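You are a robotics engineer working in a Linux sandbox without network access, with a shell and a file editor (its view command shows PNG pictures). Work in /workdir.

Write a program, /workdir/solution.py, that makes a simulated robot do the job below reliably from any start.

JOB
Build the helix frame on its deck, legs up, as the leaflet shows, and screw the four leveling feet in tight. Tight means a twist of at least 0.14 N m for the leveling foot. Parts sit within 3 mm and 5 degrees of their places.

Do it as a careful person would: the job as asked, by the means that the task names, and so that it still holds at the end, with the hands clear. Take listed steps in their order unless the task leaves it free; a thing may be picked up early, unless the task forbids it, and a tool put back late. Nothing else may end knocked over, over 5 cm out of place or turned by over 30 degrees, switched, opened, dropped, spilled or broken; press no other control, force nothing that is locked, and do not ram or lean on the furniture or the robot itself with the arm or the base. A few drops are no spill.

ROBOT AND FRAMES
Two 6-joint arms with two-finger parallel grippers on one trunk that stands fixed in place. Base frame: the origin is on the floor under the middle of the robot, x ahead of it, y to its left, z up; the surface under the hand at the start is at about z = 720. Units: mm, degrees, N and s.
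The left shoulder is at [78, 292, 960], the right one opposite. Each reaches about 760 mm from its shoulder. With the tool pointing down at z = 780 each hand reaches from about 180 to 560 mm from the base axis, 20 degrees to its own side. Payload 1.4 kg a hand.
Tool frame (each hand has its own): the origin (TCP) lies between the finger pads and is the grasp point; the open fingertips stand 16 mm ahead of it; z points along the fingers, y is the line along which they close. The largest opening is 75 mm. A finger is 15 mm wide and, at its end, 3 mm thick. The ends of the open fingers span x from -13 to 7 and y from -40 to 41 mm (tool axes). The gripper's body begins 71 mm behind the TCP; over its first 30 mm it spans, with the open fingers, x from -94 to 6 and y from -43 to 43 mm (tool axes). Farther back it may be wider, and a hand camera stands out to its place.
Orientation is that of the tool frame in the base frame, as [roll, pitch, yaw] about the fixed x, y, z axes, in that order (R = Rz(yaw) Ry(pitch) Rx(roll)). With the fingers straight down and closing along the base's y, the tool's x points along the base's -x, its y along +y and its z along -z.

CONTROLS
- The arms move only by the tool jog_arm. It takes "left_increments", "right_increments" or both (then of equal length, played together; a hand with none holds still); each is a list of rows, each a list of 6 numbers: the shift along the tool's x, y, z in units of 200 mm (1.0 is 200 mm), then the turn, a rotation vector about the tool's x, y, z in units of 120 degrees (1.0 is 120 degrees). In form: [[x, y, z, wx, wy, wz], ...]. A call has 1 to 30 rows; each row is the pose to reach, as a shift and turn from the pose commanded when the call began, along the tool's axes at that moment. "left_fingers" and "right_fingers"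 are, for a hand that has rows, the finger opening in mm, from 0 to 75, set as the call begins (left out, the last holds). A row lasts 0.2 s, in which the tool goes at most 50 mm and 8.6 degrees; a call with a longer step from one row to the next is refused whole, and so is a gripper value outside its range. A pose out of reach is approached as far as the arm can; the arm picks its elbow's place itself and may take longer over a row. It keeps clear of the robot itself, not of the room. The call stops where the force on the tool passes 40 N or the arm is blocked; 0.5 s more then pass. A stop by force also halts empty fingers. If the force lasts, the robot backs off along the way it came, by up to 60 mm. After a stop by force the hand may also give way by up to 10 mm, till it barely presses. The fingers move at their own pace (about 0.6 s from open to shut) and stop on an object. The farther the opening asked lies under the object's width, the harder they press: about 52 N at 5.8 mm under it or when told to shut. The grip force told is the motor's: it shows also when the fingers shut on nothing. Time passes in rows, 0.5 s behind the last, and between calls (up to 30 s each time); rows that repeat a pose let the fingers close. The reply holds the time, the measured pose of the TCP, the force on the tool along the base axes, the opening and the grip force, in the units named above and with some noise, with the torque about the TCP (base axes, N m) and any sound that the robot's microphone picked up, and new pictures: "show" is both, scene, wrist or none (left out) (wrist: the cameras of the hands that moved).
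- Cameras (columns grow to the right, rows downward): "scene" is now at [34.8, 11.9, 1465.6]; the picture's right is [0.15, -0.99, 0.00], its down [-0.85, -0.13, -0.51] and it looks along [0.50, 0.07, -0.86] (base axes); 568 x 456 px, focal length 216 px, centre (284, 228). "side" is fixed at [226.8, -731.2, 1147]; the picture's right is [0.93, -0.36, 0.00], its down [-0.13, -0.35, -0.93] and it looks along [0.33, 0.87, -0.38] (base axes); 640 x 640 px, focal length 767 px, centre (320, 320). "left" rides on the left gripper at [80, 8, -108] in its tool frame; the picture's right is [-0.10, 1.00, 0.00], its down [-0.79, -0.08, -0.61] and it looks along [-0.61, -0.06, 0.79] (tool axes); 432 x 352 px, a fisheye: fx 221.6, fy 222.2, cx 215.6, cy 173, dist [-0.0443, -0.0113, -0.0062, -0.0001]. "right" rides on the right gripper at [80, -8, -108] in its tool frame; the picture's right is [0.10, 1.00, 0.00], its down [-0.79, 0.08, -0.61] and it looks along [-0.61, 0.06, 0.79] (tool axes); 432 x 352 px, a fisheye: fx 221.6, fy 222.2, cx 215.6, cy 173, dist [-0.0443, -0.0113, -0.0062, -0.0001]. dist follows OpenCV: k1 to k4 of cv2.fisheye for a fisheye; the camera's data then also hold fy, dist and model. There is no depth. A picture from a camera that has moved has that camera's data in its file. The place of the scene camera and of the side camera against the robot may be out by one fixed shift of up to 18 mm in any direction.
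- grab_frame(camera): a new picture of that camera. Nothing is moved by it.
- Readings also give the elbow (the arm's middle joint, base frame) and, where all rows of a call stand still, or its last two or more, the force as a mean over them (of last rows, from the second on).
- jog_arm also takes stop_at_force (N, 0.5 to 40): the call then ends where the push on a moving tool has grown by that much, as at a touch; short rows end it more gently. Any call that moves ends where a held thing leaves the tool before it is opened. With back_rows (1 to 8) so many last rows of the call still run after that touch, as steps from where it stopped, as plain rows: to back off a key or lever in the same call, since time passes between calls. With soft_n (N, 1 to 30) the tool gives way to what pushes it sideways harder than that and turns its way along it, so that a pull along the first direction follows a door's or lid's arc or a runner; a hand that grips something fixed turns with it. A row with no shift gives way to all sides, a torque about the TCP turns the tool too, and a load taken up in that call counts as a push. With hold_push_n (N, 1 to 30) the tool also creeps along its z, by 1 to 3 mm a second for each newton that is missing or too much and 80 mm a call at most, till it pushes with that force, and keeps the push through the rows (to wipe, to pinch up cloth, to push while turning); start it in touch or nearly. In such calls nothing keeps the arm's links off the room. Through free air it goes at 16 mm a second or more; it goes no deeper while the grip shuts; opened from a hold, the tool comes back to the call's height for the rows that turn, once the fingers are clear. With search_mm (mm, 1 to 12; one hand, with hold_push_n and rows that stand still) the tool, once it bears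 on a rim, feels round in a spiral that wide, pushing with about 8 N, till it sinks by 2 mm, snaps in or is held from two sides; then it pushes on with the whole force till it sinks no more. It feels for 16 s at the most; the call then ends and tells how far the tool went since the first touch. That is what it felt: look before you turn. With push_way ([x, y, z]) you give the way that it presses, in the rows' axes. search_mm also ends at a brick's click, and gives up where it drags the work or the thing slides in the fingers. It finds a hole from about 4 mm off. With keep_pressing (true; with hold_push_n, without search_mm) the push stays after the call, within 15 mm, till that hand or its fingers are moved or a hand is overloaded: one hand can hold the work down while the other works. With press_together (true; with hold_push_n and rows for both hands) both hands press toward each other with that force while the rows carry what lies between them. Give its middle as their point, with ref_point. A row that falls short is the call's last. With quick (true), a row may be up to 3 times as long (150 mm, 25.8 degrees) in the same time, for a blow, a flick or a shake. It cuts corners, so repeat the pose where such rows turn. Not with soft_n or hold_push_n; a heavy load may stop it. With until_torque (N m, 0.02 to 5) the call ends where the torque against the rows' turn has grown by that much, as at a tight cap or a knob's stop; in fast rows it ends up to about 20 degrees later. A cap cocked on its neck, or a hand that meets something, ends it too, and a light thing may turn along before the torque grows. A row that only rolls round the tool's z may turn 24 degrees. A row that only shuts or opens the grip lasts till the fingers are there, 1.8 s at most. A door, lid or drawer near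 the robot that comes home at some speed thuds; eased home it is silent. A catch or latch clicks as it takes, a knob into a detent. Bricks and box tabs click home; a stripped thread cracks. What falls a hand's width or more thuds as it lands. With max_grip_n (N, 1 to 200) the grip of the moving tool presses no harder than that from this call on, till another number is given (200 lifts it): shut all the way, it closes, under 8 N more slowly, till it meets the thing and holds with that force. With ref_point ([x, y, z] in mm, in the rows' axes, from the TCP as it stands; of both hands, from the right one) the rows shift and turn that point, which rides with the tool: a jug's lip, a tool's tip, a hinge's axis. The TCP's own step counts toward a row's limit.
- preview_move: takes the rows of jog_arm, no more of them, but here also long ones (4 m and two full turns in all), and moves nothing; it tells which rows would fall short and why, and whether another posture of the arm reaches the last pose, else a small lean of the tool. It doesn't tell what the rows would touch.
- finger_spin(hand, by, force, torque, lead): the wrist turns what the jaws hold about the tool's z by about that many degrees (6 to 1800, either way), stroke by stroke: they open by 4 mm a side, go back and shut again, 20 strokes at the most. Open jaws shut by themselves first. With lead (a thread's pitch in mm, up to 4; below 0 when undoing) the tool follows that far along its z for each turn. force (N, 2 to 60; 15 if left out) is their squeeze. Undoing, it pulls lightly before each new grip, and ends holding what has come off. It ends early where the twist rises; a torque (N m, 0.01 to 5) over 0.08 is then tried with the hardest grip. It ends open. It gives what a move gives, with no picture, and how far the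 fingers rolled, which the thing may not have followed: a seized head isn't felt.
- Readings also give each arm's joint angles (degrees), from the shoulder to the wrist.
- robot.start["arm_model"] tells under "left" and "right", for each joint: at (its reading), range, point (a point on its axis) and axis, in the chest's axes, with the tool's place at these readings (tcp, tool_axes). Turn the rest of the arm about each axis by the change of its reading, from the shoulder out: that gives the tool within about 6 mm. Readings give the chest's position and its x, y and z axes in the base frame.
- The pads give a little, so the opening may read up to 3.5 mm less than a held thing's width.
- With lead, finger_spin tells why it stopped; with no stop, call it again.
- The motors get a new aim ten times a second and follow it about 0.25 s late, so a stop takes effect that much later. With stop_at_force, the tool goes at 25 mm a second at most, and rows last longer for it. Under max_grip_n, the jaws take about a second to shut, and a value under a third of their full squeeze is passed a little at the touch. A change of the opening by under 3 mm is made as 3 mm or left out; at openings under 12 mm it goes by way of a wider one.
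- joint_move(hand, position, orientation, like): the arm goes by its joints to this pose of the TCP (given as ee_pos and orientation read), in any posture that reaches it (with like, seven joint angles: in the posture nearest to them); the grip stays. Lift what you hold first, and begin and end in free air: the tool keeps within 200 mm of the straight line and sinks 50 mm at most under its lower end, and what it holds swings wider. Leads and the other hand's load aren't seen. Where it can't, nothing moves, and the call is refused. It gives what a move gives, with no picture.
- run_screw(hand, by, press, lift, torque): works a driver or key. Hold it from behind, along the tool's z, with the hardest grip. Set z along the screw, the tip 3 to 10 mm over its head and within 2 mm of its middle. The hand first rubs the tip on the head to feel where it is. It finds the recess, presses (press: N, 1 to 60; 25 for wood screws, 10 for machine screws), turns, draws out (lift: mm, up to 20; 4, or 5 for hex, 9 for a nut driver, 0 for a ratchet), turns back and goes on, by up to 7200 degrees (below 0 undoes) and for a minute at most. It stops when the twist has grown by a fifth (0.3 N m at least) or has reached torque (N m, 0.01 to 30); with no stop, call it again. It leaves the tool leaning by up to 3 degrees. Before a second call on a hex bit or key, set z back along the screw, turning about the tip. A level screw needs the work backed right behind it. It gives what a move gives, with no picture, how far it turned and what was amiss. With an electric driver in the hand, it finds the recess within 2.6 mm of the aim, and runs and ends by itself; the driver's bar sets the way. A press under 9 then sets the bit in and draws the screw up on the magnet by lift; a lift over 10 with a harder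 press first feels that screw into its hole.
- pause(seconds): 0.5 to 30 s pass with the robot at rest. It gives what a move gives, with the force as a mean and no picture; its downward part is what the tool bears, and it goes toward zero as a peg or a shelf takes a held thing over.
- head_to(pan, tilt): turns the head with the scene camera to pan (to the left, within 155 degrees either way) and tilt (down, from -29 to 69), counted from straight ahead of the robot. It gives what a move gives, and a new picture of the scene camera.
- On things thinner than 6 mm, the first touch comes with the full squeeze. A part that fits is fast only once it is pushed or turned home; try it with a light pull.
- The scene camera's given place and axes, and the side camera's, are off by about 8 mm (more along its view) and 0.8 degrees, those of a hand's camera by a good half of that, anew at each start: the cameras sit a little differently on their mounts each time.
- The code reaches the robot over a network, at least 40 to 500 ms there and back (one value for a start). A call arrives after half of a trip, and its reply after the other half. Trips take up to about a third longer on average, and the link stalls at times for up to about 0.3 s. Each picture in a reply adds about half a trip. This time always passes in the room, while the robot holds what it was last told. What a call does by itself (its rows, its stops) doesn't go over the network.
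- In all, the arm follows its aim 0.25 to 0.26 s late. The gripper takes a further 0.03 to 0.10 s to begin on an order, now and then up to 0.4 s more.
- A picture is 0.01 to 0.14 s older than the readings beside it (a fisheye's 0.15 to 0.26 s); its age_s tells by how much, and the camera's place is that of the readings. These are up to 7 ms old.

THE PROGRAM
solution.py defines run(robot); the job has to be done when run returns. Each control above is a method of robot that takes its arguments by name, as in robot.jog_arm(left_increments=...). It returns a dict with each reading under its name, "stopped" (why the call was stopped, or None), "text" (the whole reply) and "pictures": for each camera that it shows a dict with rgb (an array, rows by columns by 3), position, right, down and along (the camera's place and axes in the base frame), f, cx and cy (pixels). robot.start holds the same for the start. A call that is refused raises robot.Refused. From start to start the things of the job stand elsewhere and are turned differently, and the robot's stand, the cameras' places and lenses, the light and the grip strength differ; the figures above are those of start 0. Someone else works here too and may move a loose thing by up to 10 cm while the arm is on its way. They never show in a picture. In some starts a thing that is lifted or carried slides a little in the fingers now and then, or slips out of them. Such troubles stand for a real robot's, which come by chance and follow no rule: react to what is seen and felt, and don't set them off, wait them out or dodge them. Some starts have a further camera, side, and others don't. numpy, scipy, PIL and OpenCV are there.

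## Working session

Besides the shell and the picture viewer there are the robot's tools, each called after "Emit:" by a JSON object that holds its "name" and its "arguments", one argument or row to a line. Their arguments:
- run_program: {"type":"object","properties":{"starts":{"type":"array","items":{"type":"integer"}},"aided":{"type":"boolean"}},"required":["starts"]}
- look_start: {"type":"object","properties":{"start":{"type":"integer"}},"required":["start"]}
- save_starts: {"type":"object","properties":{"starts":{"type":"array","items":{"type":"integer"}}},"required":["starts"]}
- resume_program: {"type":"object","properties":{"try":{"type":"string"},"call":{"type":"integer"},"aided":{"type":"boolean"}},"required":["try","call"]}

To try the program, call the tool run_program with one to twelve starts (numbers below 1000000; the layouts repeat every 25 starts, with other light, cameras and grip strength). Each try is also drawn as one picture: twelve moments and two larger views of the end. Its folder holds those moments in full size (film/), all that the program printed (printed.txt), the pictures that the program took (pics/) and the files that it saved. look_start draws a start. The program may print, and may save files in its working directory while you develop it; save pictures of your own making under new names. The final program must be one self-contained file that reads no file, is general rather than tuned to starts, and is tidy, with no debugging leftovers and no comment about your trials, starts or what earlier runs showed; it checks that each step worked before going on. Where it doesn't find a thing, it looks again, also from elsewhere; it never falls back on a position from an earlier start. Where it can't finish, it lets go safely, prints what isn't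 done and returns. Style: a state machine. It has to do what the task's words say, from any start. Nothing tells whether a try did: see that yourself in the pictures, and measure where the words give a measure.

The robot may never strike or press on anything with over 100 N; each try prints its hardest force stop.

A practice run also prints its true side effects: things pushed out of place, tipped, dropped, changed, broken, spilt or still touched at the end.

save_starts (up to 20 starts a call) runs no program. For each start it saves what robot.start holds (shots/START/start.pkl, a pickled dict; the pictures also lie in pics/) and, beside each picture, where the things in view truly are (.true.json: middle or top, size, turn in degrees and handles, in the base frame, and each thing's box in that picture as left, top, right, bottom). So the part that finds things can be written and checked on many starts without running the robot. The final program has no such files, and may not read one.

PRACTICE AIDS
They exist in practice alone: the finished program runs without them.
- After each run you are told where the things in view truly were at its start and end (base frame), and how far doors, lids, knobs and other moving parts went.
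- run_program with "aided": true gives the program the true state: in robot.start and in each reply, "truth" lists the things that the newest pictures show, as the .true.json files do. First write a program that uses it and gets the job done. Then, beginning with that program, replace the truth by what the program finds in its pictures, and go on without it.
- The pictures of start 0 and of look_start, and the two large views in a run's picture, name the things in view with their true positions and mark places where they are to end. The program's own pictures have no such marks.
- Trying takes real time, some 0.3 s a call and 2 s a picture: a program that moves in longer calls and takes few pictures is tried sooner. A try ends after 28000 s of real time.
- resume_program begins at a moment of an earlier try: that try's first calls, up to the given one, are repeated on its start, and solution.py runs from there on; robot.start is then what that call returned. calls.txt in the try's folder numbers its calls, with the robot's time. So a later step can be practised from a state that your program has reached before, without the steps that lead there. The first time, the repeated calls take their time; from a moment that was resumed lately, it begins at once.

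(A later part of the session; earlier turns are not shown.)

```bash
cd /workdir/dev; cat src/63_feet.py src/64_wood.py
```

```text
# ---------------------------------------------------------------- finding the feet

PAD_RADIUS = 11.2  # the raised disc on a foot's head
RIM_RADIUS, RIM_HIGH, RIM_LOW = 14.5, 5.0, -5.3  # the head's knurled wall
STABLE_TILTS = np.array([0, 48, 94, 180])  # on its stud, on stud and rim, on its rim, on its head
POSSIBLE, LIKELY, SURE = 0.55, 0.75, 0.9  # scores of a part that is sought
RIM = np.arange(28) * 2 * math.pi / 28


def lengthen(vectors):
    return vectors / (np.linalg.norm(vectors, axis=-1, keepdims=True) + 1e-9)


def spokes(axes, sight):
    """Unit vectors all round each axis, the first one square to the line of sight."""
    side = lengthen(np.cross(axes, sight + 1e-3))
    return np.cos(RIM)[:, None] * side[:, None] + np.sin(RIM)[:, None] * np.cross(axes, side)[:, None]


def darkness(rgb):
    """High on dark grey, low on wood even in shadow; shadows add a constant."""
    red, blue = np.log(rgb[..., 0] + 6), np.log(rgb[..., 2] + 6)
    return -(red + 0.7 * (red - blue))


class Patch:
    """What a view shows round one point, as by a plain camera that looks straight at it."""

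    CELL, HALF = 0.7, 70

    def __init__(self, view, point):
        self.point, self.range = point, norm(point - view.pose[:3, 3])
        self.axes = aligned(view.pose, unit(point - view.pose[:3, 3]))[:3, :3]
        steps = np.arange(-self.HALF, self.HALF + 1) * self.CELL
        pixels = view.pixels(point + steps[None, :, None] * self.axes[:, 0] + steps[:, None, None] * self.axes[:, 1])
        rgb, clear = view.sample(pixels), view.clear(pixels, view.depth > self.range)
        self.dark = np.where(clear, darkness(rgb), np.nan)
        self.shine = np.where(clear, np.log(rgb[..., 2] + 6), np.nan)
        self.seen = clear[self.HALF - 22:self.HALF + 23, self.HALF - 22:self.HALF + 23].mean()
        self.step = max(1.0, 1.1 * self.range / view.focal[0])

    def at(self, image, points):
        xy = points[..., :2] * (self.range / self.CELL / (self.range + points[..., 2:])) + self.HALF + 0.5
        cell = np.clip(xy, 0, 2 * self.HALF).astype(np.int32)
        return image[cell[..., 1], cell[..., 0]]

    def contrast(self, image, points, outward, most):
        outward = lengthen(outward * (1, 1, 0)) * self.step
        return np.nan_to_num(np.clip((self.at(image, points - outward) - self.at(image, points + outward)) / most, -0.4, 1))

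    def score(self, centres, axes):
        """How well feet with these middles of the head and axes (stud to pad) match the picture."""
        centres, axes = (centres - self.point) @ self.axes, axes @ self.axes
        sight = lengthen(centres + (0, 0, self.range))
        facing = -(axes * sight).sum(1)
        round_ = spokes(axes, sight)
        toward = -(round_ * sight[:, None]).sum(2)
        end = np.where(toward * facing[:, None] > 0, -1, 1)
        rim = centres[:, None] + RIM_RADIUS * round_ + np.where(end > 0, RIM_HIGH, RIM_LOW)[..., None] * axes[:, None]
        out = round_ * abs(facing)[:, None, None] + (end * abs(toward))[..., None] * axes[:, None] / (abs(facing) + 1e-3).clip(0.8)[:, None, None]
        flanks = round_[:, [0, 0, 14, 14]]
        sides = centres[:, None] + RIM_RADIUS * flanks + np.array([2, -4, 2, -4])[:, None] * axes[:, None]
        total = self.contrast(self.dark, rim, out, 0.4).mean(1)
        total += 0.2 * (1 - facing ** 2) * (self.contrast(self.dark, sides, flanks, 0.4).mean(1) - total)
        pad = centres[:, None] + PAD_RADIUS * round_ + HEAD / 2 * axes[:, None]
        total += 0.4 * self.contrast(self.shine, pad, round_, 0.35).mean(1) * np.clip(facing * 3, 0, 1)
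        depths = np.array([3.0, 6.5, 10.0])
        stud = centres[:, None] - (HEAD / 2 + depths)[:, None] * axes[:, None]
        shown = (facing[:, None] < 0) | (depths * np.sqrt(1 - facing[:, None] ** 2) > 14 * facing[:, None])
        over = [self.at(self.shine, stud) - self.at(self.shine, stud + sign * 7 * round_[:, :1]) for sign in (1, -1)]
        gleam = np.nan_to_num(np.clip((np.maximum(np.minimum(*over), -0.6 * np.maximum(*over)) - 0.1) / 0.5, -0.3, 1))
        return total + 0.45 * (gleam * shown).mean(1)


def resting(relief):
    """Sets feet of given places and axes down on what lies under them, and favours stable tilts."""
    rings = [(HEAD / 2, PAD_RADIUS), (RIM_HIGH, HEAD_RADIUS), (RIM_LOW - 1, HEAD_RADIUS), (-HEAD / 2 - STUD, STUD_RADIUS)]

    def rest(centres, axes):
        round_ = spokes(axes, EX)[:, ::2]
        gaps = np.array([relief.above(centres[:, None] + z * axes[:, None] + r * round_, -2).min(1) for z, r in rings])
        in_hole = (axes[:, 2] > 0.98) & (relief.above(centres * (1, 1, 0)) < -TABLE - 20)
        tilts = np.degrees(np.arccos(axes[:, 2].clip(-1, 1)))
        stable = np.exp(-((tilts[:, None] - STABLE_TILTS) / 6) ** 2).max(1)
        return centres - np.where(in_hole, gaps[2], gaps.min(0))[:, None] * EZ, 0.1 * stable
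    return rest


def patches_of(views, centre):
    return [patch for patch in (Patch(view, centre) for view in views) if patch.seen > 0.3]


def fit_foot(patches, centre, axes, spread, swing, adjust):
    """The likeliest pose of a foot near centre with an axis near one of axes, and its score.

    spread is a matrix that turns unit noise into errors of place, swing the error of the axis.
    """
    if not patches:
        return None, 0.0
    rng = np.random.default_rng(0)
    centres, axes = np.tile(centre, (2400, 1)), np.resize(axes, (2400, 3))
    for scale, kept in ((1.0, 100), (0.4, 60), (0.25, 30), (0.15, 15), (0.08, 1)):
        noise = rng.normal(size=(2, len(axes), 3)) * scale * (np.arange(len(axes)) % 12 > 0)[:, None]
        centres, axes = centres + noise[0] @ spread.T, lengthen(axes + noise[1] @ swing.T)
        centres, favour = adjust(centres, axes)
        scores = sum(patch.score(centres, axes) for patch in patches) / sum(patch.seen for patch in patches)
        best = np.argsort(-scores - favour)[:kept]
        centres, axes = np.repeat(centres[best], 12, 0), np.repeat(axes[best], 12, 0)
    return aligned(shift(*centres[0]), axes[0]), scores[best[0]]


def any_axes():
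    """Axes that a foot at rest may have."""
    tilts = np.radians([*np.repeat(STABLE_TILTS, (2, 3, 3, 2)), 20, 70, 125, 155])
    return np.array([(math.sin(t) * math.cos(y), math.sin(t) * math.sin(y), math.cos(t)) for y in RIM for t in tilts])


def fit_lying_foot(views, relief, centre, spreads):
    """Fits a foot at rest, anew from the best place so far for each spread. Few views count for less than many."""
    views = [view for view in views if view.clear(view.pixels(centre), view.open) and relief.shows(view.pose[:3, 3], centre)]
    views = sorted(views, key=lambda view: norm(view.pose[:3, 3] - centre))[:4]
    best = shift(*centre), 0.0
    for spread in spreads:
        middle = best[0][:3, 3]
        found = fit_foot(patches_of(views, middle), middle, any_axes(), np.diag([spread, spread, 0]), 0.13 * np.eye(3), resting(relief))
        best = max(best, found, key=lambda entry: entry[1])
    return best[0], best[1] * len(views) / (len(views) + 0.4)


def fit_known_foot(views, pose, spread, swing, pinched=np.zeros(3)):
    """Fits a foot close to a pose. It hardly shifts or leans along pinched, and its distance from a camera is hardly seen."""
    patches = patches_of(views, pose[:3, 3])
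    free = np.eye(3) - 0.85 * np.outer(pinched, pinched)
    shown = sum((np.eye(3) - np.outer(patch.axes[:, 2], patch.axes[:, 2]) for patch in patches), 0.07 * np.eye(3))
    spread, swing = spread * free @ shown @ np.linalg.inv(shown + 0.25 * np.eye(3)) * 1.2, math.radians(swing) * free

    def near(centres, axes):
        offs = np.hstack([(centres - pose[:3, 3]) @ np.linalg.inv(spread).T, (axes - pose[:3, 2]) @ np.linalg.inv(swing)])
        return centres, -0.012 * (offs ** 2).sum(1)

    return fit_foot(patches, pose[:3, 3], pose[:3, 2], spread, swing, near)


def find_feet(views, relief, centre, radius, hints):
    """Poses and scores, best first, of what may be feet at the hints, and at the dark spots of about their size round a point."""
    total, weight = np.zeros(GRID.shape[:2]), np.zeros(GRID.shape[:2])
    for view in views:
        pixels = view.pixels(np.dstack([GRID, np.full(GRID.shape[:2], TABLE + 16)]))
        dark, clear = darkness(view.sample(pixels)), view.clear(pixels, view.open)
        clear &= np.linalg.norm(GRID - view.pose[:2, 3], axis=-1) < 1.5 * (view.pose[2, 3] - TABLE)
        blob = cv2.morphologyEx(dark, cv2.MORPH_TOPHAT, cv2.getStructuringElement(cv2.MORPH_ELLIPSE, (13, 13)))
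        total += cv2.GaussianBlur(np.minimum(blob, 0.8), (0, 0), 2.2) * clear
        weight += clear
    score = total / (weight + 0.5) * (np.linalg.norm(GRID - centre[:2], axis=-1) < radius)
    peaks = sorted(np.argwhere((score == ndimage.maximum_filter(score, 5)) & (score > 0.1)), key=lambda at: -score[tuple(at)])
    spots = [*hints, *(np.r_[GRID[i, j], TABLE + 16] for i, j in peaks[:int(radius / 8)])]
    return sorted((fit_lying_foot(views, relief, spot, [5]) for spot in spots), key=lambda entry: -entry[1])
# ---------------------------------------------------------------- finding a stray joist or leg

def stray_wood(world, part, views):
    """Copies of these views that show the odds for pale wood where no other is known to be. That tells its colours."""
    blocks = [carry(world.pose(item), block) for item in world.items if item is not part and not item.lost and item.kind != "foot"
              for block in item.shape.blocks if np.ptp(block[:, 2]) > 10 or item.kind == "long joist"]
    pieces = [np.vstack(ends) for block in blocks for ends in itertools.pairwise(np.linspace(block[:4], block[4:], 9))]
    counts, strays = collections.defaultdict(lambda: np.zeros((2, 32, 32, 16))), [copy.copy(view) for view in views]
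    for view in strays:
        known = np.zeros(view.open.shape, np.uint8)
        for piece in pieces:
            if (carry(inv(view.pose), piece)[:, 2] > 0).all():
                cv2.fillConvexPoly(known, cv2.convexHull(np.rint(view.pixels(piece)).astype(np.int32)), 1)
        red, green, blue = np.log(view.image + 6).transpose(2, 0, 1)
        view.tones = np.clip([50 * (red - green) + 6, 22 * (red - blue) + 4, 6 * green - 18], 0, [[[31]], [[31]], [[15]]]).astype(int)
        spots = view.on_level(np.indices(known.shape)[::-1].transpose(1, 2, 0), TABLE)
        view.usable = view.open & ~ndimage.binary_dilation(known, iterations=2) & (np.linalg.norm(spots - view.pose[:3, 3], axis=-1) < 520)
        for count, mask in zip(counts[view.camera], (view.open & ndimage.binary_erosion(known, iterations=2), view.usable)):
            np.add.at(count, tuple(view.tones[:, mask]), 1)
    for view in strays:
        wood, rest = (ndimage.gaussian_filter(count, 0.7) / (count.sum() + 1) for count in counts[view.camera])
        odds = ((wood - rest - 5e-5) / (wood + rest + 5e-5))[tuple(view.tones)].astype(np.float32)
        view.odds = cv2.GaussianBlur(cv2.medianBlur(odds, 3), (0, 0), 0.7)
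        view.image = np.dstack([100 + 14 * view.odds] * 3)
        view.odds = view.odds * view.usable
    return strays


def fit_wood(world, part, views, pose, sigma):
    """The pose near the given one at which a joist or leg best fits these views, its score and the weight of evidence."""
    eyes = [inv(view.pose) for view in views]
    others = [(item.shape, world.pose(item)) for item in world.items if item is not part and not item.lost]
    middle = shift(*part.shape.middle)

    def place(x):
        return pose @ middle @ twist(x) @ inv(middle)

    def layout(x):
        return [[(part.shape, eye @ place(x), 1.0), *((shape, eye @ at, 0.0) for shape, at in others)] for eye in eyes]

    fit = Fit(views, layout, sigma).search(reach=16, seeds=3)
    share, amount = fit.support()
    return place(fit.x), 1.5 * share * min(1.0, amount / 60), sum((t.trust * t.good * t.quality).sum() for _, t in fit.traces)


def find_wood(world, part, views, relief, centre, radius, hints=()):
    """Poses and scores, best first, of a joist or leg that covers pale wood where none is known to be, near a point."""
    strays, rng, size = stray_wood(world, part, views), np.random.default_rng(0), np.ptp(part.shape.boxes[0], axis=0)
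    along = size == size.max()
    body = np.stack(np.meshgrid(*[np.linspace(-0.42, 0.42, 1 + int(n ** 0.5 / 1.5)) * n for n in size]), -1).reshape(-1, 3)

    def odds(points):
        return np.array([view.sample(view.pixels(points), view.odds) for view in strays])

    def rate(poses):
        points = carry_all(poses, body)
        areas = [abs(lengthen(view.pose[:3, 3] - poses[:, :3, 3])[:, None] @ poses[:, :3, :3])[:, 0] @ (size.min() / size) for view in views]
        gaps = relief.above(points, -4)
        return (odds(points).mean(2) * areas).sum(0) - 0.03 * (gaps.min(1) - 8).clip(0) + 0.03 * gaps.clip(None, 0).mean(1)

    spots = np.r_[centre[:2], TABLE] + rng.uniform((-radius, -radius, 4), (radius, radius, 80), (60000, 3))
    spots = spots[np.argsort(0.01 * abs(relief.above(spots) - 10) - odds(spots).sum(0))[:600]]
    starts = list(hints)
    for lie in (np.eye(4), turn(x=90)):
        poses = np.array([planar(*spot, yaw) @ lie for spot in spots for yaw in rng.uniform(0, 180, 5)])
        for scale, kept in ((1.0, 50), (1.0, 30), (0.6, 20), (0.4, 20), (0.25, 20), (0, 1)):
            poses = np.repeat(poses[np.argsort(-rate(poses))[:kept]], 30, axis=0)
            noise = rng.normal(size=(2, len(poses), 3)) * scale * (np.arange(len(poses)) % 30 > 0)[:, None]
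            poses[:, :3, 3] += (poses[:, :3, :3] @ (noise[0] * (4 + size / 12))[..., None])[..., 0]
            poses[:, :3, :3] = poses[:, :3, :3] @ Rotation.from_rotvec(noise[1] * (8 / size.max() + 0.04 + 0.2 * along)).as_matrix()
        starts.append(poses[0] @ shift(*-part.shape.middle))
    found = [fit_wood(world, part, strays + views, start @ flip, np.r_[5, 5, 5, 3 + 9 * along])
             for start in starts for flip in (np.eye(4), part.shape.overturn)]
    return [entry[:2] for entry in sorted(found, key=lambda entry: -entry[2] * entry[1] ** 0.5)]
```

```bash
cd /workdir/dev; sed -n 225,415p src/90_job.py; cat src/62_relief.py
```

```text
            raise Setback("things are not where they were", self.survey)
        if part.kind == "foot":
            return self.refit_foot(part, fit.views, (1.0, 1.0), (2.5, 3.0 * len(fit.views)), *[ASKEW] * (part.seat is not None))
        return fit.share[part] > 0.45

    def check_hold(self, thorough):
        """Measures how the part lies in the fingers, the more widely the more thorough (0 to 2).

        Returns the fit, and whether the part was seen.
        """
        part = self.part
        if part.kind == "foot":
            fit = self.look(self.eyes, {self.leg_in(self.route.stop): IN_SEAT["leg"]})
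            if thorough > 1:  # begin with the foot square between the pads
                part.pose = aligned(shift(y=-part.pose[1, 3]) @ part.pose, unit(part.pose[:3, 2] * (1, 0, 1)))
            doubts = (1.0, 2.5), (4.0, 12.0 if part.parent in self.eyes else 3.0), ASKEW
            return fit, self.refit_foot(part, fit.views, *doubts[:1 + thorough])
        across = abs(part.pose[1, :3])
        slid = np.r_[(0.4 if part.kind == "leg" else 1, 0.4, 0.8) * (1 - across), 0.5 * across]
        if thorough:
            fit = self.refit(part, 0.25 + slid, 0.25 + 8 * slid, [turn(y=pivot) @ part.pose for pivot in (12, -12, 25, -25)])
        else:
            fit = self.look(self.eyes, {part: 0.25 + slid})
        return fit, fit.share[part] > 0.4

    def check_work(self, thorough):
        """Measures how the part lies in the fingers, and where the deck is."""
        fit, seen = self.check_hold(thorough)
        if not fit.sound:
            raise Setback("the deck is not where it was", self.survey)
        if not (seen or thorough):
            self.check_work(1)

    def merit(self, part, pose, views):
        """How well a part would fit these views if it had this pose."""
        own, part.pose = part.pose, pose
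        fit = self.world.measure(views, {part: np.full(6, 0.5)})
        part.pose = own
        return fit.share[part] * fit.amount[part]

    def check_way_up(self):
        """Turns the held part over in the model if it fits the pictures clearly better so."""
        part, views = self.part, [self.view(hand) for hand in self.eyes]
        overturned, shape, part.shape = part.pose @ part.shape.overturn, part.shape, part.shape.astray
        if self.merit(part, overturned, views) > 1.05 * self.merit(part, part.pose, views) + 3:
            part.pose = overturned
        part.shape = shape

    def sweep(self, centre, radius):
        """Views that show each spot of the table round a point from several sides."""
        relief, spots = self.planner.relief(), self.planner.table(20)
        spots = spots - relief.above(spots)[:, None] * EZ
        spots = spots[(np.linalg.norm((spots - centre)[:, :2], axis=1) < radius) & (spots[:, 2] < TABLE + 60) & (spots[:, 0] < 720)]
        nearness = np.exp(-distance.cdist(spots, spots, "sqeuclidean") / 2 / 70 ** 2)
        wanted, views = np.full(len(spots), 3), []
        while len(views) < radius / 40 and wanted.sum() > 0.15 * len(spots):
            at = (nearness @ wanted ** 2).argmax()
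            views += self.look_at(spots[at] + 12 * EZ, 270, views).views
            view, eye = views[-1], views[-1].pose[:3, 3]
            seen = view.clear(view.pixels(spots), view.open) & relief.shows(eye, spots) & (np.linalg.norm(spots - eye, axis=1) < 380)
            wanted = np.maximum(wanted - (seen | (nearness[at] > 0.7)), 0)
        return views

    def examine(self, part, pose, earlier=()):
        """Takes three close looks, and tells whether the part lies near this pose."""
        views, middle, relief = [], carry(pose, part.shape.middle), self.planner.relief([part])
        for _ in range(3):
            views += self.look_at(middle, 170 if part.kind == "foot" else 240, views).views
        if part.kind == "foot":
            pose, score = fit_lying_foot(views, relief, middle, (10, 5, 2.5)) if part.astray else fit_known_foot(views, pose, 3.0, 8.0)
        elif part.astray:
            pose, score = find_wood(self.world, part, [*views, *earlier], relief, middle, 40, [pose])[0]
        else:
            pose, score, _ = fit_wood(self.world, part, views, pose, ASTRAY)
        there = score > (POSSIBLE if part.kind == "foot" and part.seat is not None else LIKELY)
        if there:
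            self.move(part, pose)
        return there

    def find(self, name):
        """Looks over the table, more widely each time, round where a missing part was last thought to be."""
        world = self.world
        missing = [part for part in world.parts(name) if part.lost]
        first = min(missing, key=lambda part: part.searches)
        centre, radius = carry(world.pose(first), first.shape.skin.mean(0)), min(190 + 80 * first.searches, 430)
        for part in missing:
            part.searches += norm(gap(world.pose(part), world.pose(first))[:3]) < 100
        views, relief, doubtful = self.sweep(centre, radius), self.planner.relief(), 0
        if name == "foot":
            found = find_feet(views, relief, centre, radius, [world.pose(leg)[:3, 3] + HEAD * EZ for leg in world.parts("leg") if leg.done])
        else:
            found = find_wood(world, first, views, relief, centre, radius)
        seen = [carry(world.pose(part), part.shape.middle) for part in world.parts(name) if not part.lost]
        for pose, score in found:
            spot = carry(pose, first.shape.middle)
            if not missing or score < POSSIBLE or doubtful > 3 or any(norm(spot - rival) < 22 for rival in seen + self.blanks * bool(score < LIKELY)):
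                continue
            part = min(missing, key=lambda part: norm(gap(world.pose(part), pose)[:3]))
            seen.append(spot)
            if score > SURE and self.part is None:
                self.move(part, pose)
            elif not self.examine(part, pose, views):
                self.blanks, doubtful = self.blanks + [spot], doubtful + 1
                continue
            part.lost, part.sure = False, True
            missing.remove(part)

    # ------------------------------------------------------------ finding things

    def begin(self):
        """Takes each hand to its park, and finds its fingers in its camera's picture."""
        for hand, arm in self.arms.items():
            arm.jump(self.world.readings(hand, PARKS[hand] @ turn(*3 * self.planner.whim)))
            arm.grip(75, show=True)
            if not self.world.fit_mount(self.view(hand)):
                raise Setback(f"the {hand} camera doesn't show its fingers", self.begin)
        return self.survey

    def survey(self):
        """Finds the deck and both racks, first from the head and then from each hand."""
        world, planner = self.world, self.planner
        for hand in HANDS:
            self.park(hand)
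        view = self.view("scene")
        for base in BASES:
            items = [item for item in world.items if item.parent == base and not item.lost and item.kind != "foot"]
            pose, score = locate(view, base, items)
            if score < 0.3 and planner.edge is None:
                raise Setback(f"the {base} is not in sight", self.turn_head)
            if base == "deck" and abs(wrap(yaw_of(pose) - yaw_of(world.frame(base)))) > 90:
                pose = pose @ turn(z=180)
            world.place(base, pose if score > 0.3 else world.frame(base), (14, 14, 2))
        world.accept(world.measure([view]))
        if planner.edge is None:
            planner.edge = table_edge(view, world.frame("deck"))
        if not self.pulls:
            world.wall = max(carry(world.frame("joist rack"), JOIST_RACK.blocks[0])[:, 1].max() + 90, WALL)
            planner.fences = fences(world.frame("deck"), world.wall)
        for hand, base, offset in (("left", "deck", (-40, 110, 20)), ("left", "joist rack", (-40, -60, 40)),
                                   ("right", "deck", (-40, -130, 20))):
            if not self.look_at(world.frame(base)[:3, 3] + offset, 300, hand=hand).sound:
                raise Setback(f"the {hand} hand doesn't see the {base} where the head does", self.turn_head)
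        return self.draw_deck if self.part else self.take_stock

    def turn_head(self):
        pan, tilt = self.robot.start["head pan, tilt"]
        side = (-1) ** int(self.tries)
        self.world.read(self.robot.head_to(pan=pan + 12 * side, tilt=min(tilt + 5 * side, 68)))
        return self.survey

    def take_stock(self):
        if any(foot.lost for foot in self.world.parts("foot")):
            self.find("foot")
        for foot in self.world.parts("foot"):
            foot.sure = False  # it gets a close look when its turn has come
        return self.draw_deck

    def search(self):
        self.find(self.part.kind)
        return self.choose

    def study(self):
        """Makes sure of a part whose pose is in doubt."""
        part = self.part
        part.sure = self.examine(part, self.world.pose(part))
        if not part.sure:
            self.lose(part)
            raise Setback(f"the {part.kind} is not where it was", self.choose)
        return self.choose

    # ------------------------------------------------------------ building

    def draw_deck(self):
        """Pulls the deck by one of its brackets to where the arms reach all of it."""
        world, planner = self.world, self.planner
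        way = planner.pull()
        hand, grasp = planner.handle(way)
        if hand is None or norm(way) < 25 + 10 * self.pulls or self.pulls > 2:
            return self.choose
        arm, beyond = self.arms[hand], way + np.clip(way / 2, -5, 5)
        self.approach(hand, shift(z=50) @ world.frame("deck") @ grasp, 28)
        if not self.look([hand], wide=True).sound:
            raise Setback("the deck is not where it was", self.survey)
        self.pulls += 1
        arm.settle(world.frame("deck") @ grasp)
        arm.grip(0, max_grip_n=200)
        if abs(arm.opening - JOIST_WIDTH) < 3:
            start, hold = arm.tool, inv(arm.tool) @ world.frame("deck")
            lever = (start[:3, 3] - world.frame("deck")[:3, 3])[1]
            aside = shift(y=beyond[1]) @ start
            line = arm.line(aside, 4) + arm.line(nudge(start, np.r_[beyond, 0, 0, -0.022 * lever]), 5, aside)
# ---------------------------------------------------------------- obstacles

class Relief:
    """The height of whatever stands on each spot of the table."""

    LOW, CELL, SIZE = np.array([-100.0, -850.0]), 2.0, (550, 850)

    def __init__(self, blocks):
        self.heights = np.full(self.SIZE, TABLE, np.float32)
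        self.widened = {0: self.heights}
        for block in sorted(blocks, key=lambda block: block[:, 2].max()):
            outline = np.rint((block[:, 1::-1] - self.LOW[::-1]) * 16 / self.CELL).astype(np.int32)
            cv2.fillConvexPoly(self.heights, cv2.convexHull(outline), float(block[:, 2].max()), shift=4)

    def above(self, points, margin=0):
        """How high each point is over the things under it, these being widened by margin."""
        if margin not in self.widened:
            disc = cv2.getStructuringElement(cv2.MORPH_ELLIPSE, (2 * round(abs(margin) / self.CELL) + 1,) * 2)
            self.widened[margin] = (cv2.dilate if margin > 0 else cv2.erode)(self.heights, disc)
        cell = np.clip(np.rint((points[..., :2] - self.LOW) / self.CELL), 0, np.array(self.SIZE) - 1).astype(int)
        return points[..., 2] - self.widened[margin][cell[..., 0], cell[..., 1]]

    def shows(self, eyes, points):
        """Whether nothing stands between eyes and what lies just over these points."""
        rays = eyes - points
        shares = np.geomspace(0.05, 0.7, 24).reshape(-1, *[1] * rays.ndim)
        return self.above(points + 12 * EZ + shares * rays).min(0) > 0


def fences(deck, wall):
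    """Blocks that keep the hands off the robot's own plate, shoulders and neck, the leaflet behind the deck and the wall."""
    back = carry(deck, DECK.blocks[0])[:, 0].max() + 28
    boxes = [box((-100, 145), span(0, 820), (TABLE, 865)), box((-100, 1000), (wall, 850), (TABLE, 1500))]
    boxes += [box((-100, 120), span(y, 120), (TABLE, 1050)) for y in (-300, 300)] + [box((-100, 100), span(0, 240), (TABLE, 1500))]
    boxes += [box((back + 0.4 * h, 1000), span(deck[1, 3] - 30, 520), (TABLE, TABLE + h + 20)) for h in range(0, 280, 20)]
    return [corners(block) for block in boxes]
```

```bash
cd /workdir/dev; cat src/65_plan.py
```

```text
# ---------------------------------------------------------------- how each kind of part is held and where it goes

class Kind:
    """Grasps are tool poses in the part's frame. Its places, seats and then stands for a while, are poses in the deck's."""

    def __init__(self, shape, grasps, seats, turns, lift, stands=()):
        grasps = [g for g in grasps if not within(carry(g[0], BODY_POINTS), shape.boxes, 10).any()]
        self.shape, self.seats, self.places, self.lift = shape, seats, [*seats, *stands], lift
        self.grasps, self.costs, self.widths, self.openings = (np.array(column) for column in zip(*grasps))
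        self.turns = np.array([turn(z=angle) for angle in np.arange(turns) * 360 / turns])


def joist_grasps(length):
    """Grasps from the top, and for a fallen joist from the bottom and across its height."""
    spots = np.arange(20 - length / 2, length / 2 - 10, 10)
    cuts = [*CROSS_ROWS] if length > 300 else []
    tops = [(down((x, 0, -10), yaw, tilt), 0.08 * max(abs(x) - 20, 0) + 0.08 * abs(tilt), JOIST_WIDTH, 28)
            for x in spots for yaw in (0, 180) for tilt in range(-30, 41, 10) if all(abs(x - cut) > 14 for cut in cuts)]
    fallen = [(shift(z=-20) @ turn(x=roll) @ down((x, 0, height), yaw, tilt), 3 + 0.04 * abs(x) + 0.1 * abs(tilt), width, width + 18)
              for roll, height, width in ((180, 10, JOIST_WIDTH), (90, 14.5, 40), (-90, 14.5, 40))
              for x in (-118, -90, -25, 25, 90, 118) for yaw in (0, 180) for tilt in range(-30, 31, 15)]
    return tops + fallen


def leg_grasps():
    """Grasps from the top, and for a fallen leg from the side."""
    tops = [(down((0, 0, -22), yaw, tilt) @ shift(2, 0, -5), 0.04 * abs(tilt) + 0.002 * tilt ** 2, LEG_WIDTH, 46)
            for yaw in range(0, 360, 90) for tilt in range(-45, 61, 15)]
    fallen = [(turn(z=yaw) @ shift(z=z) @ turn(y=90) @ down((0, 0, height), flip, tilt), cost + 0.08 * abs(tilt), LEG_WIDTH, opening)
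              for yaw in range(0, 360, 90) for z in (-15, -38, -62, -85) for flip in (0, 180) for tilt in range(-45, 46, 15)
              for height, opening, cost in ((10, 46, 3), (16, 36, 7))]
    return tops + fallen


def head_grasp(yaw, tilt, depth=5.0):
    """A grasp of a foot's head, with the fingertips this far beyond its middle."""
    return down((0, 0, 0), yaw, tilt) @ shift(1.5, 0, depth - 16)


def stud_grasp(tilt):
    """A grasp of a foot's stud, with the fingertips just short of the head."""
    pose = down((0, 0, 0), 0, 180 + tilt) @ shift(1, 0, -11)
    return shift(z=-HEAD / 2 - 3.5 - carry(pose, [(7, 0, 16), (-8, 0, 16)])[:, 2].max()) @ pose


def foot_grasps():
    """The same grasps of head and stud from each like turn. Those of no set width are rough: they serve only to move it."""
    heads = [(head_grasp(0, tilt), 0.07 * abs(tilt) + 0.12 * max(tilt - 35, 0) + cramped, 2 * HEAD_RADIUS, opening)
             for tilt in range(-90, 91, 15) for opening, cramped in ((46, 0), (39, 4))]
    studs = [(stud_grasp(tilt), 0.02 * abs(tilt), 2 * STUD_RADIUS, 24) for tilt in range(-20, 101, 10)]
    rough = [(shift(z=-STUD / 2) @ turn(x=side) @ head_grasp(0, 0), 4, 0, 42) for side in (90, -90)]
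    rough += [(head_grasp(0, tilt, depth), 5 - depth, 0, 42) for tilt in range(-180, 180, 30) for depth in (0, -4)]
    rough += [(turn(y=lie) @ head_grasp(yaw, tilt, 9), 9, 0, 40) for lie in STABLE_TILTS[1:3] for yaw in range(0, 360, 30) for tilt in (0, -15, 15)]
    return [(turn(z=yaw) @ pose, *rest) for yaw in range(0, 360, 15) for pose, *rest in heads + studs + rough]


KINDS = {
    "long joist": Kind(LONG_JOIST, joist_grasps(320), [shift(0, y, FRAME_TOP) for y in LONG_ROWS], 2, 68,
                       [shift(0, y, FRAME_TOP + 7) for y in (-45, 45)]),
    "cross joist": Kind(CROSS_JOIST, joist_grasps(260), [planar(x, 0, FRAME_TOP, 90) for x in CROSS_ROWS], 2, 68,
                        [planar(x, y, FRAME_TOP + 40, 90) for x in (-67, 67) for y in (-16, 16)]),
    "leg": Kind(LEG, leg_grasps(), [shift(x, y, DECK_TOP + LEG_HEIGHT) for x, y in POCKETS], 4, 60,
                [shift(x, y, DECK_TOP + LEG_HEIGHT) for x in (-50, 50) for y in (-45, 45)]),
    "foot": Kind(FOOT, foot_grasps(), [shift(x, y, DECK_TOP + LEG_HEIGHT + THREAD + HEAD / 2) for x, y in POCKETS], 24, 42),
}

# ---------------------------------------------------------------- planning

NEEDED, PLENTY = 6.0, 16.0  # room of a posture that will just do, and that leaves nothing to wish for
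NEVER = -1000.0
GRAZE = 50.0  # the cost of a pose in which the hand may brush something
STAND_OFF = 55.0  # how far a hand keeps back before it takes a part from the other
PARTING = 11.0  # how far the giving hand then opens
PIVOT = 15.0  # how far a carried part may turn as it slides in the fingers
APART = 40.0  # the gap that the arms keep between them
PARKS = {"left": down((270, 310, 980)), "right": down((270, -390, 980))}
SPOTS = np.dstack([GRID, np.full(GRID.shape[:2], TABLE)])[::5, ::5].reshape(-1, 3)


def hand_blocks(opening):
    """Boxes, in the tool's frame, that hold the gripper with its camera while it lets go of something this wide."""
    blocks = [box((-94, 6), span(0, 96), (-105, -68)), box((-80, -8), span(0, 72), (-260, -105)),
              box((66, 110), span(0, 52), (-135, -95)), box((0, 70), span(0, 20), (-126, -106))]
    return np.array(blocks + [box(x, span(0, opening + PARTING + 2 * y.max()), z) for x, y, z in map(np.transpose, FINGER_LAYERS)])


def spread_out(spots, ranks, apart, count):
    """The best of these spots that keep apart from each other."""
    chosen = []
    for spot in spots[np.argsort(-ranks)]:
        if len(chosen) < count and all(norm(spot - rival) > apart for rival in chosen):
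            chosen.append(spot)
    return chosen


def weaker(first, second):
    """The score of two steps, one after the other."""
    return np.minimum(first, second) + 0.01 * (first + second)


class Route:
    """One way to bring a part nearer to its seat: who takes it and how, whether it is passed on, and where it stops.

    It may stop in another seat or on a stand; with no stop it is laid down in an open spot, to be taken anew.
    """

    def __init__(self, score, part, seat, hand=None, grasp=None, stop=None, passed=False):
        self.score, self.part, self.seat, self.hand, self.grasp = score, part, seat, hand, grasp
        self.stop, self.passed = stop, passed


class Planner:
    """Chooses hands, grasps and ways from what the world model holds."""

    def __init__(self, world):
        self.world, self.fences, self.edge = world, [], None
        self.whim = np.zeros(3)  # a liking for lines of sight, which changes with each setback

    def relief(self, without=()):
        world = self.world
        return Relief([block for item in world.items if item not in without and item.parent not in HANDS and not item.lost
                       for block in carry(world.pose(item), item.shape.blocks)] + self.fences)

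    def table(self, margin):
        """The spots that are on the table, or no farther than margin off it. It goes on a little beside the racks."""
        sides = [y for item in self.world.parts("rack") for y in carry(self.world.pose(item), item.shape.skin)[:, 1]]
        return SPOTS[(SPOTS[:, 0] > self.edge - margin) & (SPOTS[:, 1] > min(sides) - margin - 70) & (SPOTS[:, 1] < max(sides) + margin + 70)]

    def ease(self, hand, tools, openings, relief, lift, measured=False):
        """A score for working at each of these tool poses, having come straight down by lift. A measured grasp needs less margin."""
        needed, graze = (2.0, 2.0) if measured else (NEEDED, GRAZE)
        room = np.minimum(self.world.room(hand, tools), self.world.room(hand, shift(z=lift) @ tools) + 3)
        openings, scores = np.broadcast_to(openings, room.shape), np.full(room.shape, NEVER)
        tips = hand_points(0)[:, 2] > -25
        for opening in np.unique(openings):
            tried = (room > needed) & (openings == opening)
            if tried.any():
                points = carry_all(tools[tried], hand_points(opening))
                lack = np.maximum(2 - relief.above(points[:, tips], 2).min(1), 3.5 - relief.above(points[:, ~tips], 6).min(1) / 2)
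                snug = sum(relief.above(points, margin).min(1) < 2 for margin in (6, 12))
                scores[tried] = np.where(lack < 3, np.minimum(room[tried], PLENTY) - 2 * snug - (graze + 4 * lack) * (lack >= 0), NEVER)
        return scores

    def takes(self, hand, kind, pose, relief):
        """For each grasp, the score of taking a part that has this pose."""
        return self.ease(hand, pose @ kind.grasps, kind.openings, relief, kind.lift) - kind.costs

    def _puts(self, hand, kind, place, relief, grasps, widths, measured):
        tools = (self.world.frame("deck") @ kind.places[place] @ kind.turns)[:, None] @ grasps
        scores = self.ease(hand, tools, widths + 16, relief, kind.lift, measured)
        return scores - 0.2 * np.clip(45 - self.world.spare(hand, tools), 0, 45)  # a stretched arm is less exact

    def puts(self, hand, kind, place, relief):
        """For each grasp, the score of putting a part in one of its places."""
        scores, exact = np.full(len(kind.grasps), NEVER), kind.widths > 0
        scores[exact] = self._puts(hand, kind, place, relief, kind.grasps[exact], kind.widths[exact], False).max(0)
        return scores - kind.costs

    def puts_held(self, part, place, relief):
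        """For each like turn, the score of putting a held part in one of its places."""
        return self._puts(part.parent, KINDS[part.kind], place, relief, inv(part.pose)[None], part.width, True)[:, 0]

    def routes(self, parts, seats):
        """The best route for each of these like parts to each of these seats."""
        name, around = parts[0].kind, self.relief(parts)
        kind, world = KINDS[name], self.world
        stops = range(len(kind.seats), len(kind.places)) or world.free_seats(name)
        puts = functools.lru_cache(None)(lambda hand, place: self.puts(hand, kind, place, around))

        @functools.lru_cache(None)
        def onward(stop, seat):
            start = world.frame("deck") @ kind.places[stop]
            return max(weaker(self.takes(hand, kind, start, around), puts(hand, seat)).max() for hand in HANDS)

        @functools.lru_cache(None)
        def takes(part, hand):
            if part.parent in HANDS:
                return np.array([PLENTY if part.parent == hand else NEVER])
            return self.takes(hand, kind, world.pose(part), self.relief([part])) - part.shunned

        @functools.lru_cache(None)
        def first_step(part, hand, place, passed):
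            held = part.parent == hand
            if takes(part, hand).max() < NEVER / 2:
                return NEVER, None
            if passed:
                holds = (inv(part.pose)[None], [part.width]) if held else (kind.grasps, kind.widths)
                return next(self.pairs(kind, *holds, takes(part, hand), puts(other(hand), place)), (NEVER, None))[:2]
            if held:
                return self.puts_held(part, place, around).max() + 5, None
            scores = weaker(takes(part, hand), puts(hand, place))
            return scores.max(), scores.argmax()

        found = {}
        for part, seat in itertools.product(parts, seats):
            hand = max(HANDS, key=lambda side: takes(part, side).max())
            scores = takes(part, hand)
            best = Route(scores.max() - (30 if name == "foot" else 60), part, seat, hand, scores.argmax())
            for passed, stop, hand in itertools.product((False, True), [seat, *stops], HANDS):
                toll = 12 * passed + 10 * (stop != seat) + 12 * part.failures[passed]
                if best.score < PLENTY - toll and (stop == seat or best.score < onward(stop, seat) - toll):
                    score, grasp = first_step(part, hand, stop, passed)
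                    score = (score if stop == seat else weaker(score, onward(stop, seat))) - toll
                    if score > best.score:
                        best = Route(score, part, seat, hand, grasp, stop, passed)
            found[part, seat] = best
        return found

    def next_route(self, parts, seats):
        """Shares the seats out among the parts, and gives the hardest route; those that bode ill wait till last."""
        found = self.routes(parts, seats)
        count = min(len(parts), len(seats))
        shares = [[found[pair] for pair in zip(some, order)]
                  for some in itertools.combinations(parts, count) for order in itertools.permutations(seats, count)]
        best = max(shares, key=lambda routes: sum(max(route.score, -100) for route in routes))
        return min((route for route in best if route.score > NEVER / 2), default=None,
                   key=lambda route: (route.stop is None or route.score < -GRAZE / 2 or np.max(route.part.shunned) > 9, route.score))

    @staticmethod
    def pairs(kind, grasps, widths, gives, gets):
        """Yields, best first, the score of giving and receiving grasps that leave each other alone, and these two."""
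        givers = np.flatnonzero((gives > NEVER / 2) & (np.array(widths) > 0))
        getters, balls = np.flatnonzero(gets > NEVER / 2), HAND_BALLS[[1, 2, 4, 5, 6, 7]]
        if not len(givers) or not len(getters):
            return
        middles = [carry_all(poses, balls[:, :3]).reshape(-1, 3) for poses in (grasps[givers], kind.grasps[getters])]
        gaps = distance.cdist(*middles).reshape(len(givers), len(balls), len(getters), -1) - balls[:, 3, None, None] - balls[:, 3]
        scores = np.where(gaps.min((1, 3)) > 15, weaker(gives[givers, None], gets[getters]), NEVER)
        sight = np.linspace(CAMERA - 30 * EZ, (0, 0, 10), 10)[:-2]
        for at in np.argsort(-scores, axis=None)[:600]:
            i, j = np.unravel_index(at, scores.shape)
            giver, getter = givers[i], getters[j]
            own = np.vstack([hand_points(kind.openings[getter]), hand_points(kind.widths[getter]), sight])
            points, blocks = carry(inv(grasps[giver]) @ kind.grasps[getter], own), hand_blocks(widths[giver])
            if scores[i, j] > NEVER / 2 and not within(points[own[:, 2] > -5], blocks, 2).any() \
                    and not within(points[own[:, 2] <= -5], blocks, 12).any():
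                yield scores[i, j], giver, getter

    def meeting(self, part, stop):
        """A pose of the giving tool in the air, and a grasp by which the other hand can take the part there for its stop."""
        world, kind, relief, giver = self.world, KINDS[part.kind], self.relief(), part.parent
        taker, rng = other(giver), np.random.default_rng(part.failures[True])
        pairs = list(self.pairs(kind, inv(part.pose)[None], [part.width], np.array([PLENTY]), self.puts(taker, kind, stop, relief)))
        if not pairs:
            return None, None
        merits, _, grasps = (np.array(column) for column in zip(*pairs))
        picks, tools = rng.integers(len(pairs), size=12000), np.tile(np.eye(4), (12000, 1, 1))
        tools[:, :3, :3] = Rotation.from_quat(rng.normal(size=(12000, 4))).as_matrix()
        tools[:, :3, 3] = rng.uniform((280, -100, 900), (480, 100, 1040), (12000, 3))
        for scale in (1.0, 0.6, 0.3, 0.0):
            takers = tools @ part.pose @ kind.grasps[grasps[picks]]
            room = np.min([world.room(hand, poses @ shift(z=-back))
                           for hand, poses in ((giver, tools), (taker, takers)) for back in (0, STAND_OFF)], 0)
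            likings = 0.6 * merits[picks] - 2 * (tools + takers)[:, 2, 2] - 0.01 * tools[:, 2, 3]
            few = np.argsort(-np.minimum(room, PLENTY) - likings)[:400]
            gaps, limbs = world.gaps(giver, tools[few], takers[few]), len(LIMB_BALLS)
            apart = np.minimum(gaps[:, :limbs].min((1, 2)), gaps[..., :limbs].min((1, 2)))
            points = [carry_all(poses[few] @ shift(z=-back), hand_points(50)) for poses in (tools, takers) for back in (0, STAND_OFF)]
            points.append(carry_all(tools[few] @ part.pose, part.shape.skin))
            clear = relief.above(np.hstack(points), 16).min(1)
            room = np.min([room[few], NEEDED + (apart - APART - 5) / 3, NEEDED + (clear - 30) / 2], 0)
            order = np.argsort(-np.minimum(room, PLENTY) - likings[few] - 20 * (room > NEEDED))[:60]
            picks, tools = np.repeat(picks[few[order]], 40), np.repeat(tools[few[order]], 40, axis=0)
            noise = rng.normal(size=(2, len(tools), 3)) * scale * (np.arange(len(tools)) % 40 > 0)[:, None]
            tools[:, :3, :3] = Rotation.from_rotvec(0.2 * noise[0]).as_matrix() @ tools[:, :3, :3]
            tools[:, :3, 3] += 25 * noise[1]
        return (tools[0], grasps[picks[0]]) if room[order[0]] > NEEDED else (None, None)

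    def clearing(self, part):
        """A pose in an open spot at which the held part can be laid down, as low and as upright as may be."""
        hand, relief, opening = part.parent, self.relief(), part.width + 16
        spots = self.table(-70)
        rank = np.minimum(self.world.room(hand, np.array([down(spot + 30 * EZ) for spot in spots])), 20)
        rank += 6 * sum(relief.above(spots, margin) > -height for margin, height in ((30, 10), (50, 25), (70, 25)))
        tools = np.array([down(spot + 300 * EZ, yaw, tilt) for spot in spread_out(spots, rank, 50, 8)
                          for yaw in range(0, 360, 30) for tilt in range(-30, 46, 15)])
        tools[:, 2, 3] -= np.minimum(relief.above(carry_all(tools @ part.pose, part.shape.skin)).min(1) - 1,
                                     relief.above(carry_all(tools, hand_points(opening)), 2).min(1) - 3)
        poses = tools @ part.pose
        scores = self.ease(hand, tools, opening, relief, KINDS[part.kind].lift) + 10 * poses[:, 2, 2] - 0.3 * poses[:, 2, 3]
        return poses[scores.argmax()]

    def stroke(self, foot):
        """The hand, tilt and yaws, in clockwise order, of the best stroke for turning a foot."""
        centre, relief = shift(*self.world.pose(foot)[:3, 3]), self.relief([foot])
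        yaws, best = np.arange(360, -360, -5.0), (NEVER, None, 0, [])
        for hand, tilt in itertools.product(HANDS, (0, 12, 24, 36, 48)):
            tools = centre @ np.array([head_grasp(yaw, tilt, 2.0) for yaw in yaws[:72]])
            labels, count = ndimage.label(np.tile(self.ease(hand, tools, 48, relief, 30), 2) > NEEDED + 1)
            if count:
                run = yaws[labels == np.bincount(labels)[1:].argmax() + 1]
                best = max(best, (min(len(run) * 5, 200) - 2.0 * tilt, hand, tilt, run), key=lambda entry: entry[0])
        return best[1:]

    def haven(self, hand, rivals):
        """A pose near its park at which a hand leaves room for the other one at each of the poses rivals."""
        world, side = self.world, np.sign(PARKS[hand][1, 3])
        moves = np.array(list(itertools.product((0, -60, 60), (0, 70, 140), (0, 70, 140), (0, 20, 40), (0, 40, 80))))
        tools = np.array([down(PARKS[hand][:3, 3] + (x, side * y, z), side * yaw, tilt) for x, y, z, tilt, yaw in moves])
        usable = (world.room(hand, tools) > NEEDED) & (self.relief().above(carry_all(tools, hand_points(75)), 16).min(1) > 25)
        gaps = np.min([world.gaps(hand, tools, rival).min((1, 2)) for rival in rivals], 0)
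        return tools[np.where(usable, np.minimum(gaps, APART + 20) - 0.03 * abs(moves).sum(1), NEVER).argmax()]

    def outlooks(self, hand, point, far, favour, rivals):
        """Tool poses from which the hand's camera sees a point past the other arm, and their scores. favour rates lines of sight."""
        world, relief = self.world, self.relief()
        ahead = math.degrees(math.atan2(*(point - world.chains[hand].base)[1::-1]))
        options = np.array(list(itertools.product((0, 40, 90), range(-150, 151, 15), range(-30, 81, 10))))
        tools = np.array([down(point, ahead + yaw, tilt) @ shift(*(far + back) * np.array([0.24, 0, -0.97]) - CAMERA)
                          for back, yaw, tilt in options])
        room = world.room(hand, tools)
        usable = (room > 2) & (relief.above(carry_all(tools, hand_points(75)), 16).min(1) > 25)
        for rival in rivals:
            usable[usable] = world.gaps(hand, tools[usable], rival).min((1, 2)) > APART
        eyes, (middles, radii) = carry_all(tools, CAMERA[None])[:, 0], world.balls(other(hand), rivals[-1])
        bulky = radii > 30
        hidden = (np.linalg.norm(np.linspace(point, eyes, 12)[..., None, :] - middles[bulky], axis=-1) < radii[bulky]).any((0, 2))
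        sights = lengthen(eyes - point)
        scores = np.minimum(room, 12) - abs(options) @ (0.05, 0.025, 0.05) + favour(sights) + sights @ self.whim
        return tools, np.where(usable, scores - 15 * (hidden | ~relief.shows(eyes, point)), NEVER)

    def side_views(self, part, tool):
        """The free hand's outlooks on a part that the other is about to lower from this pose: along the fingers' closing line."""
        lift, small = KINDS[part.kind].lift, part.kind == "foot"

        def favour(sights):
            return 16 * abs(sights @ tool[:3, 1]) - 12 * small * (sights[:, 0] - 0.3).clip(0)  # a foot hardly shows against the robot

        return self.outlooks(other(part.parent), carry(tool @ part.pose, part.shape.skin.mean(0)) - lift / 2 * EZ,
                             190 if small else 260, favour, [tool, shift(z=-lift) @ tool, shift(z=-lift / 2) @ tool])

    def like_turn(self, part, stop):
        """The like turn in which a held part is best put at its stop, with the free hand looking on."""
        kind, scores = KINDS[part.kind], self.puts_held(part, stop, self.relief())
        tools = shift(z=kind.lift) @ self.world.frame("deck") @ kind.places[stop] @ kind.turns @ inv(part.pose)
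        good = np.flatnonzero(scores > scores.max() - 7)
        return kind.turns[max(good, key=lambda at: scores[at] + 0.25 * self.side_views(part, tools[at])[1].max(initial=-10))]

    def vantage(self, hand, tools, scores):
        """The best of these outlooks to which the hand finds a way, or None."""
        eyes = carry_all(tools, CAMERA[None])[:, 0]
        for tried in range(6):
            best = scores.argmax()
            if scores[best] > NEVER and self.way(hand, tools[best], 75)[1] < 6:
                return tools[best]
            scores = np.where(np.linalg.norm(eyes - eyes[best], axis=1) > 50 + 20 * tried, scores, NEVER)
        return None

    def way(self, hand, goal, opening):
        """Joint angles that lead to a tool pose over the things on the table and past the other arm, and the room that they lack."""
        world, relief, start, held = self.world, self.relief(), self.world.tool(hand), self.world.held(hand)
        bodies = [hand_points(opening)] + [carry(turn(y=pivot) @ held.pose, held.shape.skin) for pivot in (0, -PIVOT, PIVOT) if held]
        first, last, limits = world.angles[hand], world.readings(hand, goal), world.chains[hand].limits

        def raised(pose, level):
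            inward = unit(np.r_[world.chains[hand].base[:2] - pose[:2, 3], 0])
            tries = np.array([shift(*(inward * step + EZ * (level - pose[2, 3]))) @ pose for step in range(0, 160, 20)])
            return tries[np.minimum(world.room(hand, tries), NEEDED).argmax()]

        def rate(vias):
            stops = [first, *np.clip(vias, limits[:, 0] + 6, limits[:, 1] - 6), last] if len(vias) else [first, last]
            path = np.vstack([np.linspace(a, b, 2 + int(abs(b - a).max() / 3.5)) for a, b in zip(stops, stops[1:])])
            tools = world.tools(hand, path)
            clear = np.array([*(relief.above(carry_all(tools, body), 16).min(1) for body in bodies), 22 + 3 * (world.room(hand, tools) - 2),
                              world.gaps(hand, tools, world.tool(other(hand))).min((1, 2)) - 8])
            eased = 3.0 * np.arange(len(path))
            lack = (np.minimum(np.minimum(clear[:, :1] + eased, clear[:, -1:] + eased[::-1]), 22) - clear).max(0).clip(0)
            return (np.minimum(lack, 60) ** 2 + 0.1 * lack).sum() + len(path), stops[1:], lack.max()

        best, top, rng = rate([]), max(start[2, 3], goal[2, 3]), np.random.default_rng(0)
        detours = [[raised(pose, top + rise) for pose in (start, goal)] for rise in (0, 35, 80, 130, 190)]
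        detours += [[goal @ shift(z=-90)], [start @ shift(z=-90)], [start @ shift(z=-90), goal @ shift(z=-90)]]
        for vias in detours + [None] * 250:
            if best[2] < (2 if vias else 4):
                break
            if vias:
                vias = [world.readings(hand, pose) for pose in vias]
            else:
                vias = best[1][:-1] if len(best[1]) > 2 else np.linspace([first, *best[1]][-2], last, 3)[:2]
                vias = vias + rng.normal(size=(2, 6)) * rng.choice([3, 8, 20]) * (rng.random((2, 1)) < 0.7)
            best = min(best, rate(vias), key=lambda entry: entry[0])
        return best[1:]

    def pull(self):
        """The shift, first aside and then back, that brings the deck nearer yet leaves it well on the table."""
        world = self.world
        deck = world.frame("deck")
        rim = carry(deck, DECK.skin[DECK.skin[:, 2] == 0])
        others = cKDTree(np.vstack([carry(world.pose(item), item.shape.skin)[:, :2] for item in world.items
                                    if item.parent not in ("deck", *HANDS) and not item.lost]))
        nearest = max(self.edge + 105, 245 + abs(deck[0, :2] * (135, 105)).max())
        best = (0.0, np.zeros(3))
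        for length, side in itertools.product(np.arange(deck[0, 3] - nearest, 15, -10), range(-40, 41, 4)):
            gaps = [others.query((rim + (-back, side, 0))[:, :2])[0].min() for back in np.linspace(0, length, 12)]
            if min(gaps) > 2.5:
                best = max(best, (length + 3 * min(min(gaps), 14) - 0.6 * abs(side), np.array([-length, side, 0.0])),
                           key=lambda entry: entry[0])
        return best[1]

    def handle(self, way):
        """A free hand, and its grasp of one of the deck's brackets, to pull the deck this way."""
        world, relief, best = self.world, self.relief(), (-GRAZE / 2, None, None)
        grasps = np.array([down((i * x, j * y, 38), yaw + flip, tilt) for i in (1, -1) for j in (1, -1)
                           for x, y, yaw in ((101, 89, 90), (119, 71, 0)) for flip in (0, 180) for tilt in range(-20, 41, 10)])
        tools = world.frame("deck") @ grasps
        for hand in (hand for hand in HANDS if not world.held(hand)):
            scores = np.minimum(self.ease(hand, tools, 28, relief, 50), world.room(hand, shift(*way) @ tools))
            scores -= 0.02 * tools[:, 0, 3] + 8 * tools[:, 2, 2]
            best = max(best, (scores.max(), hand, grasps[scores.argmax()]), key=lambda entry: entry[0])
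        return best[1:]
```

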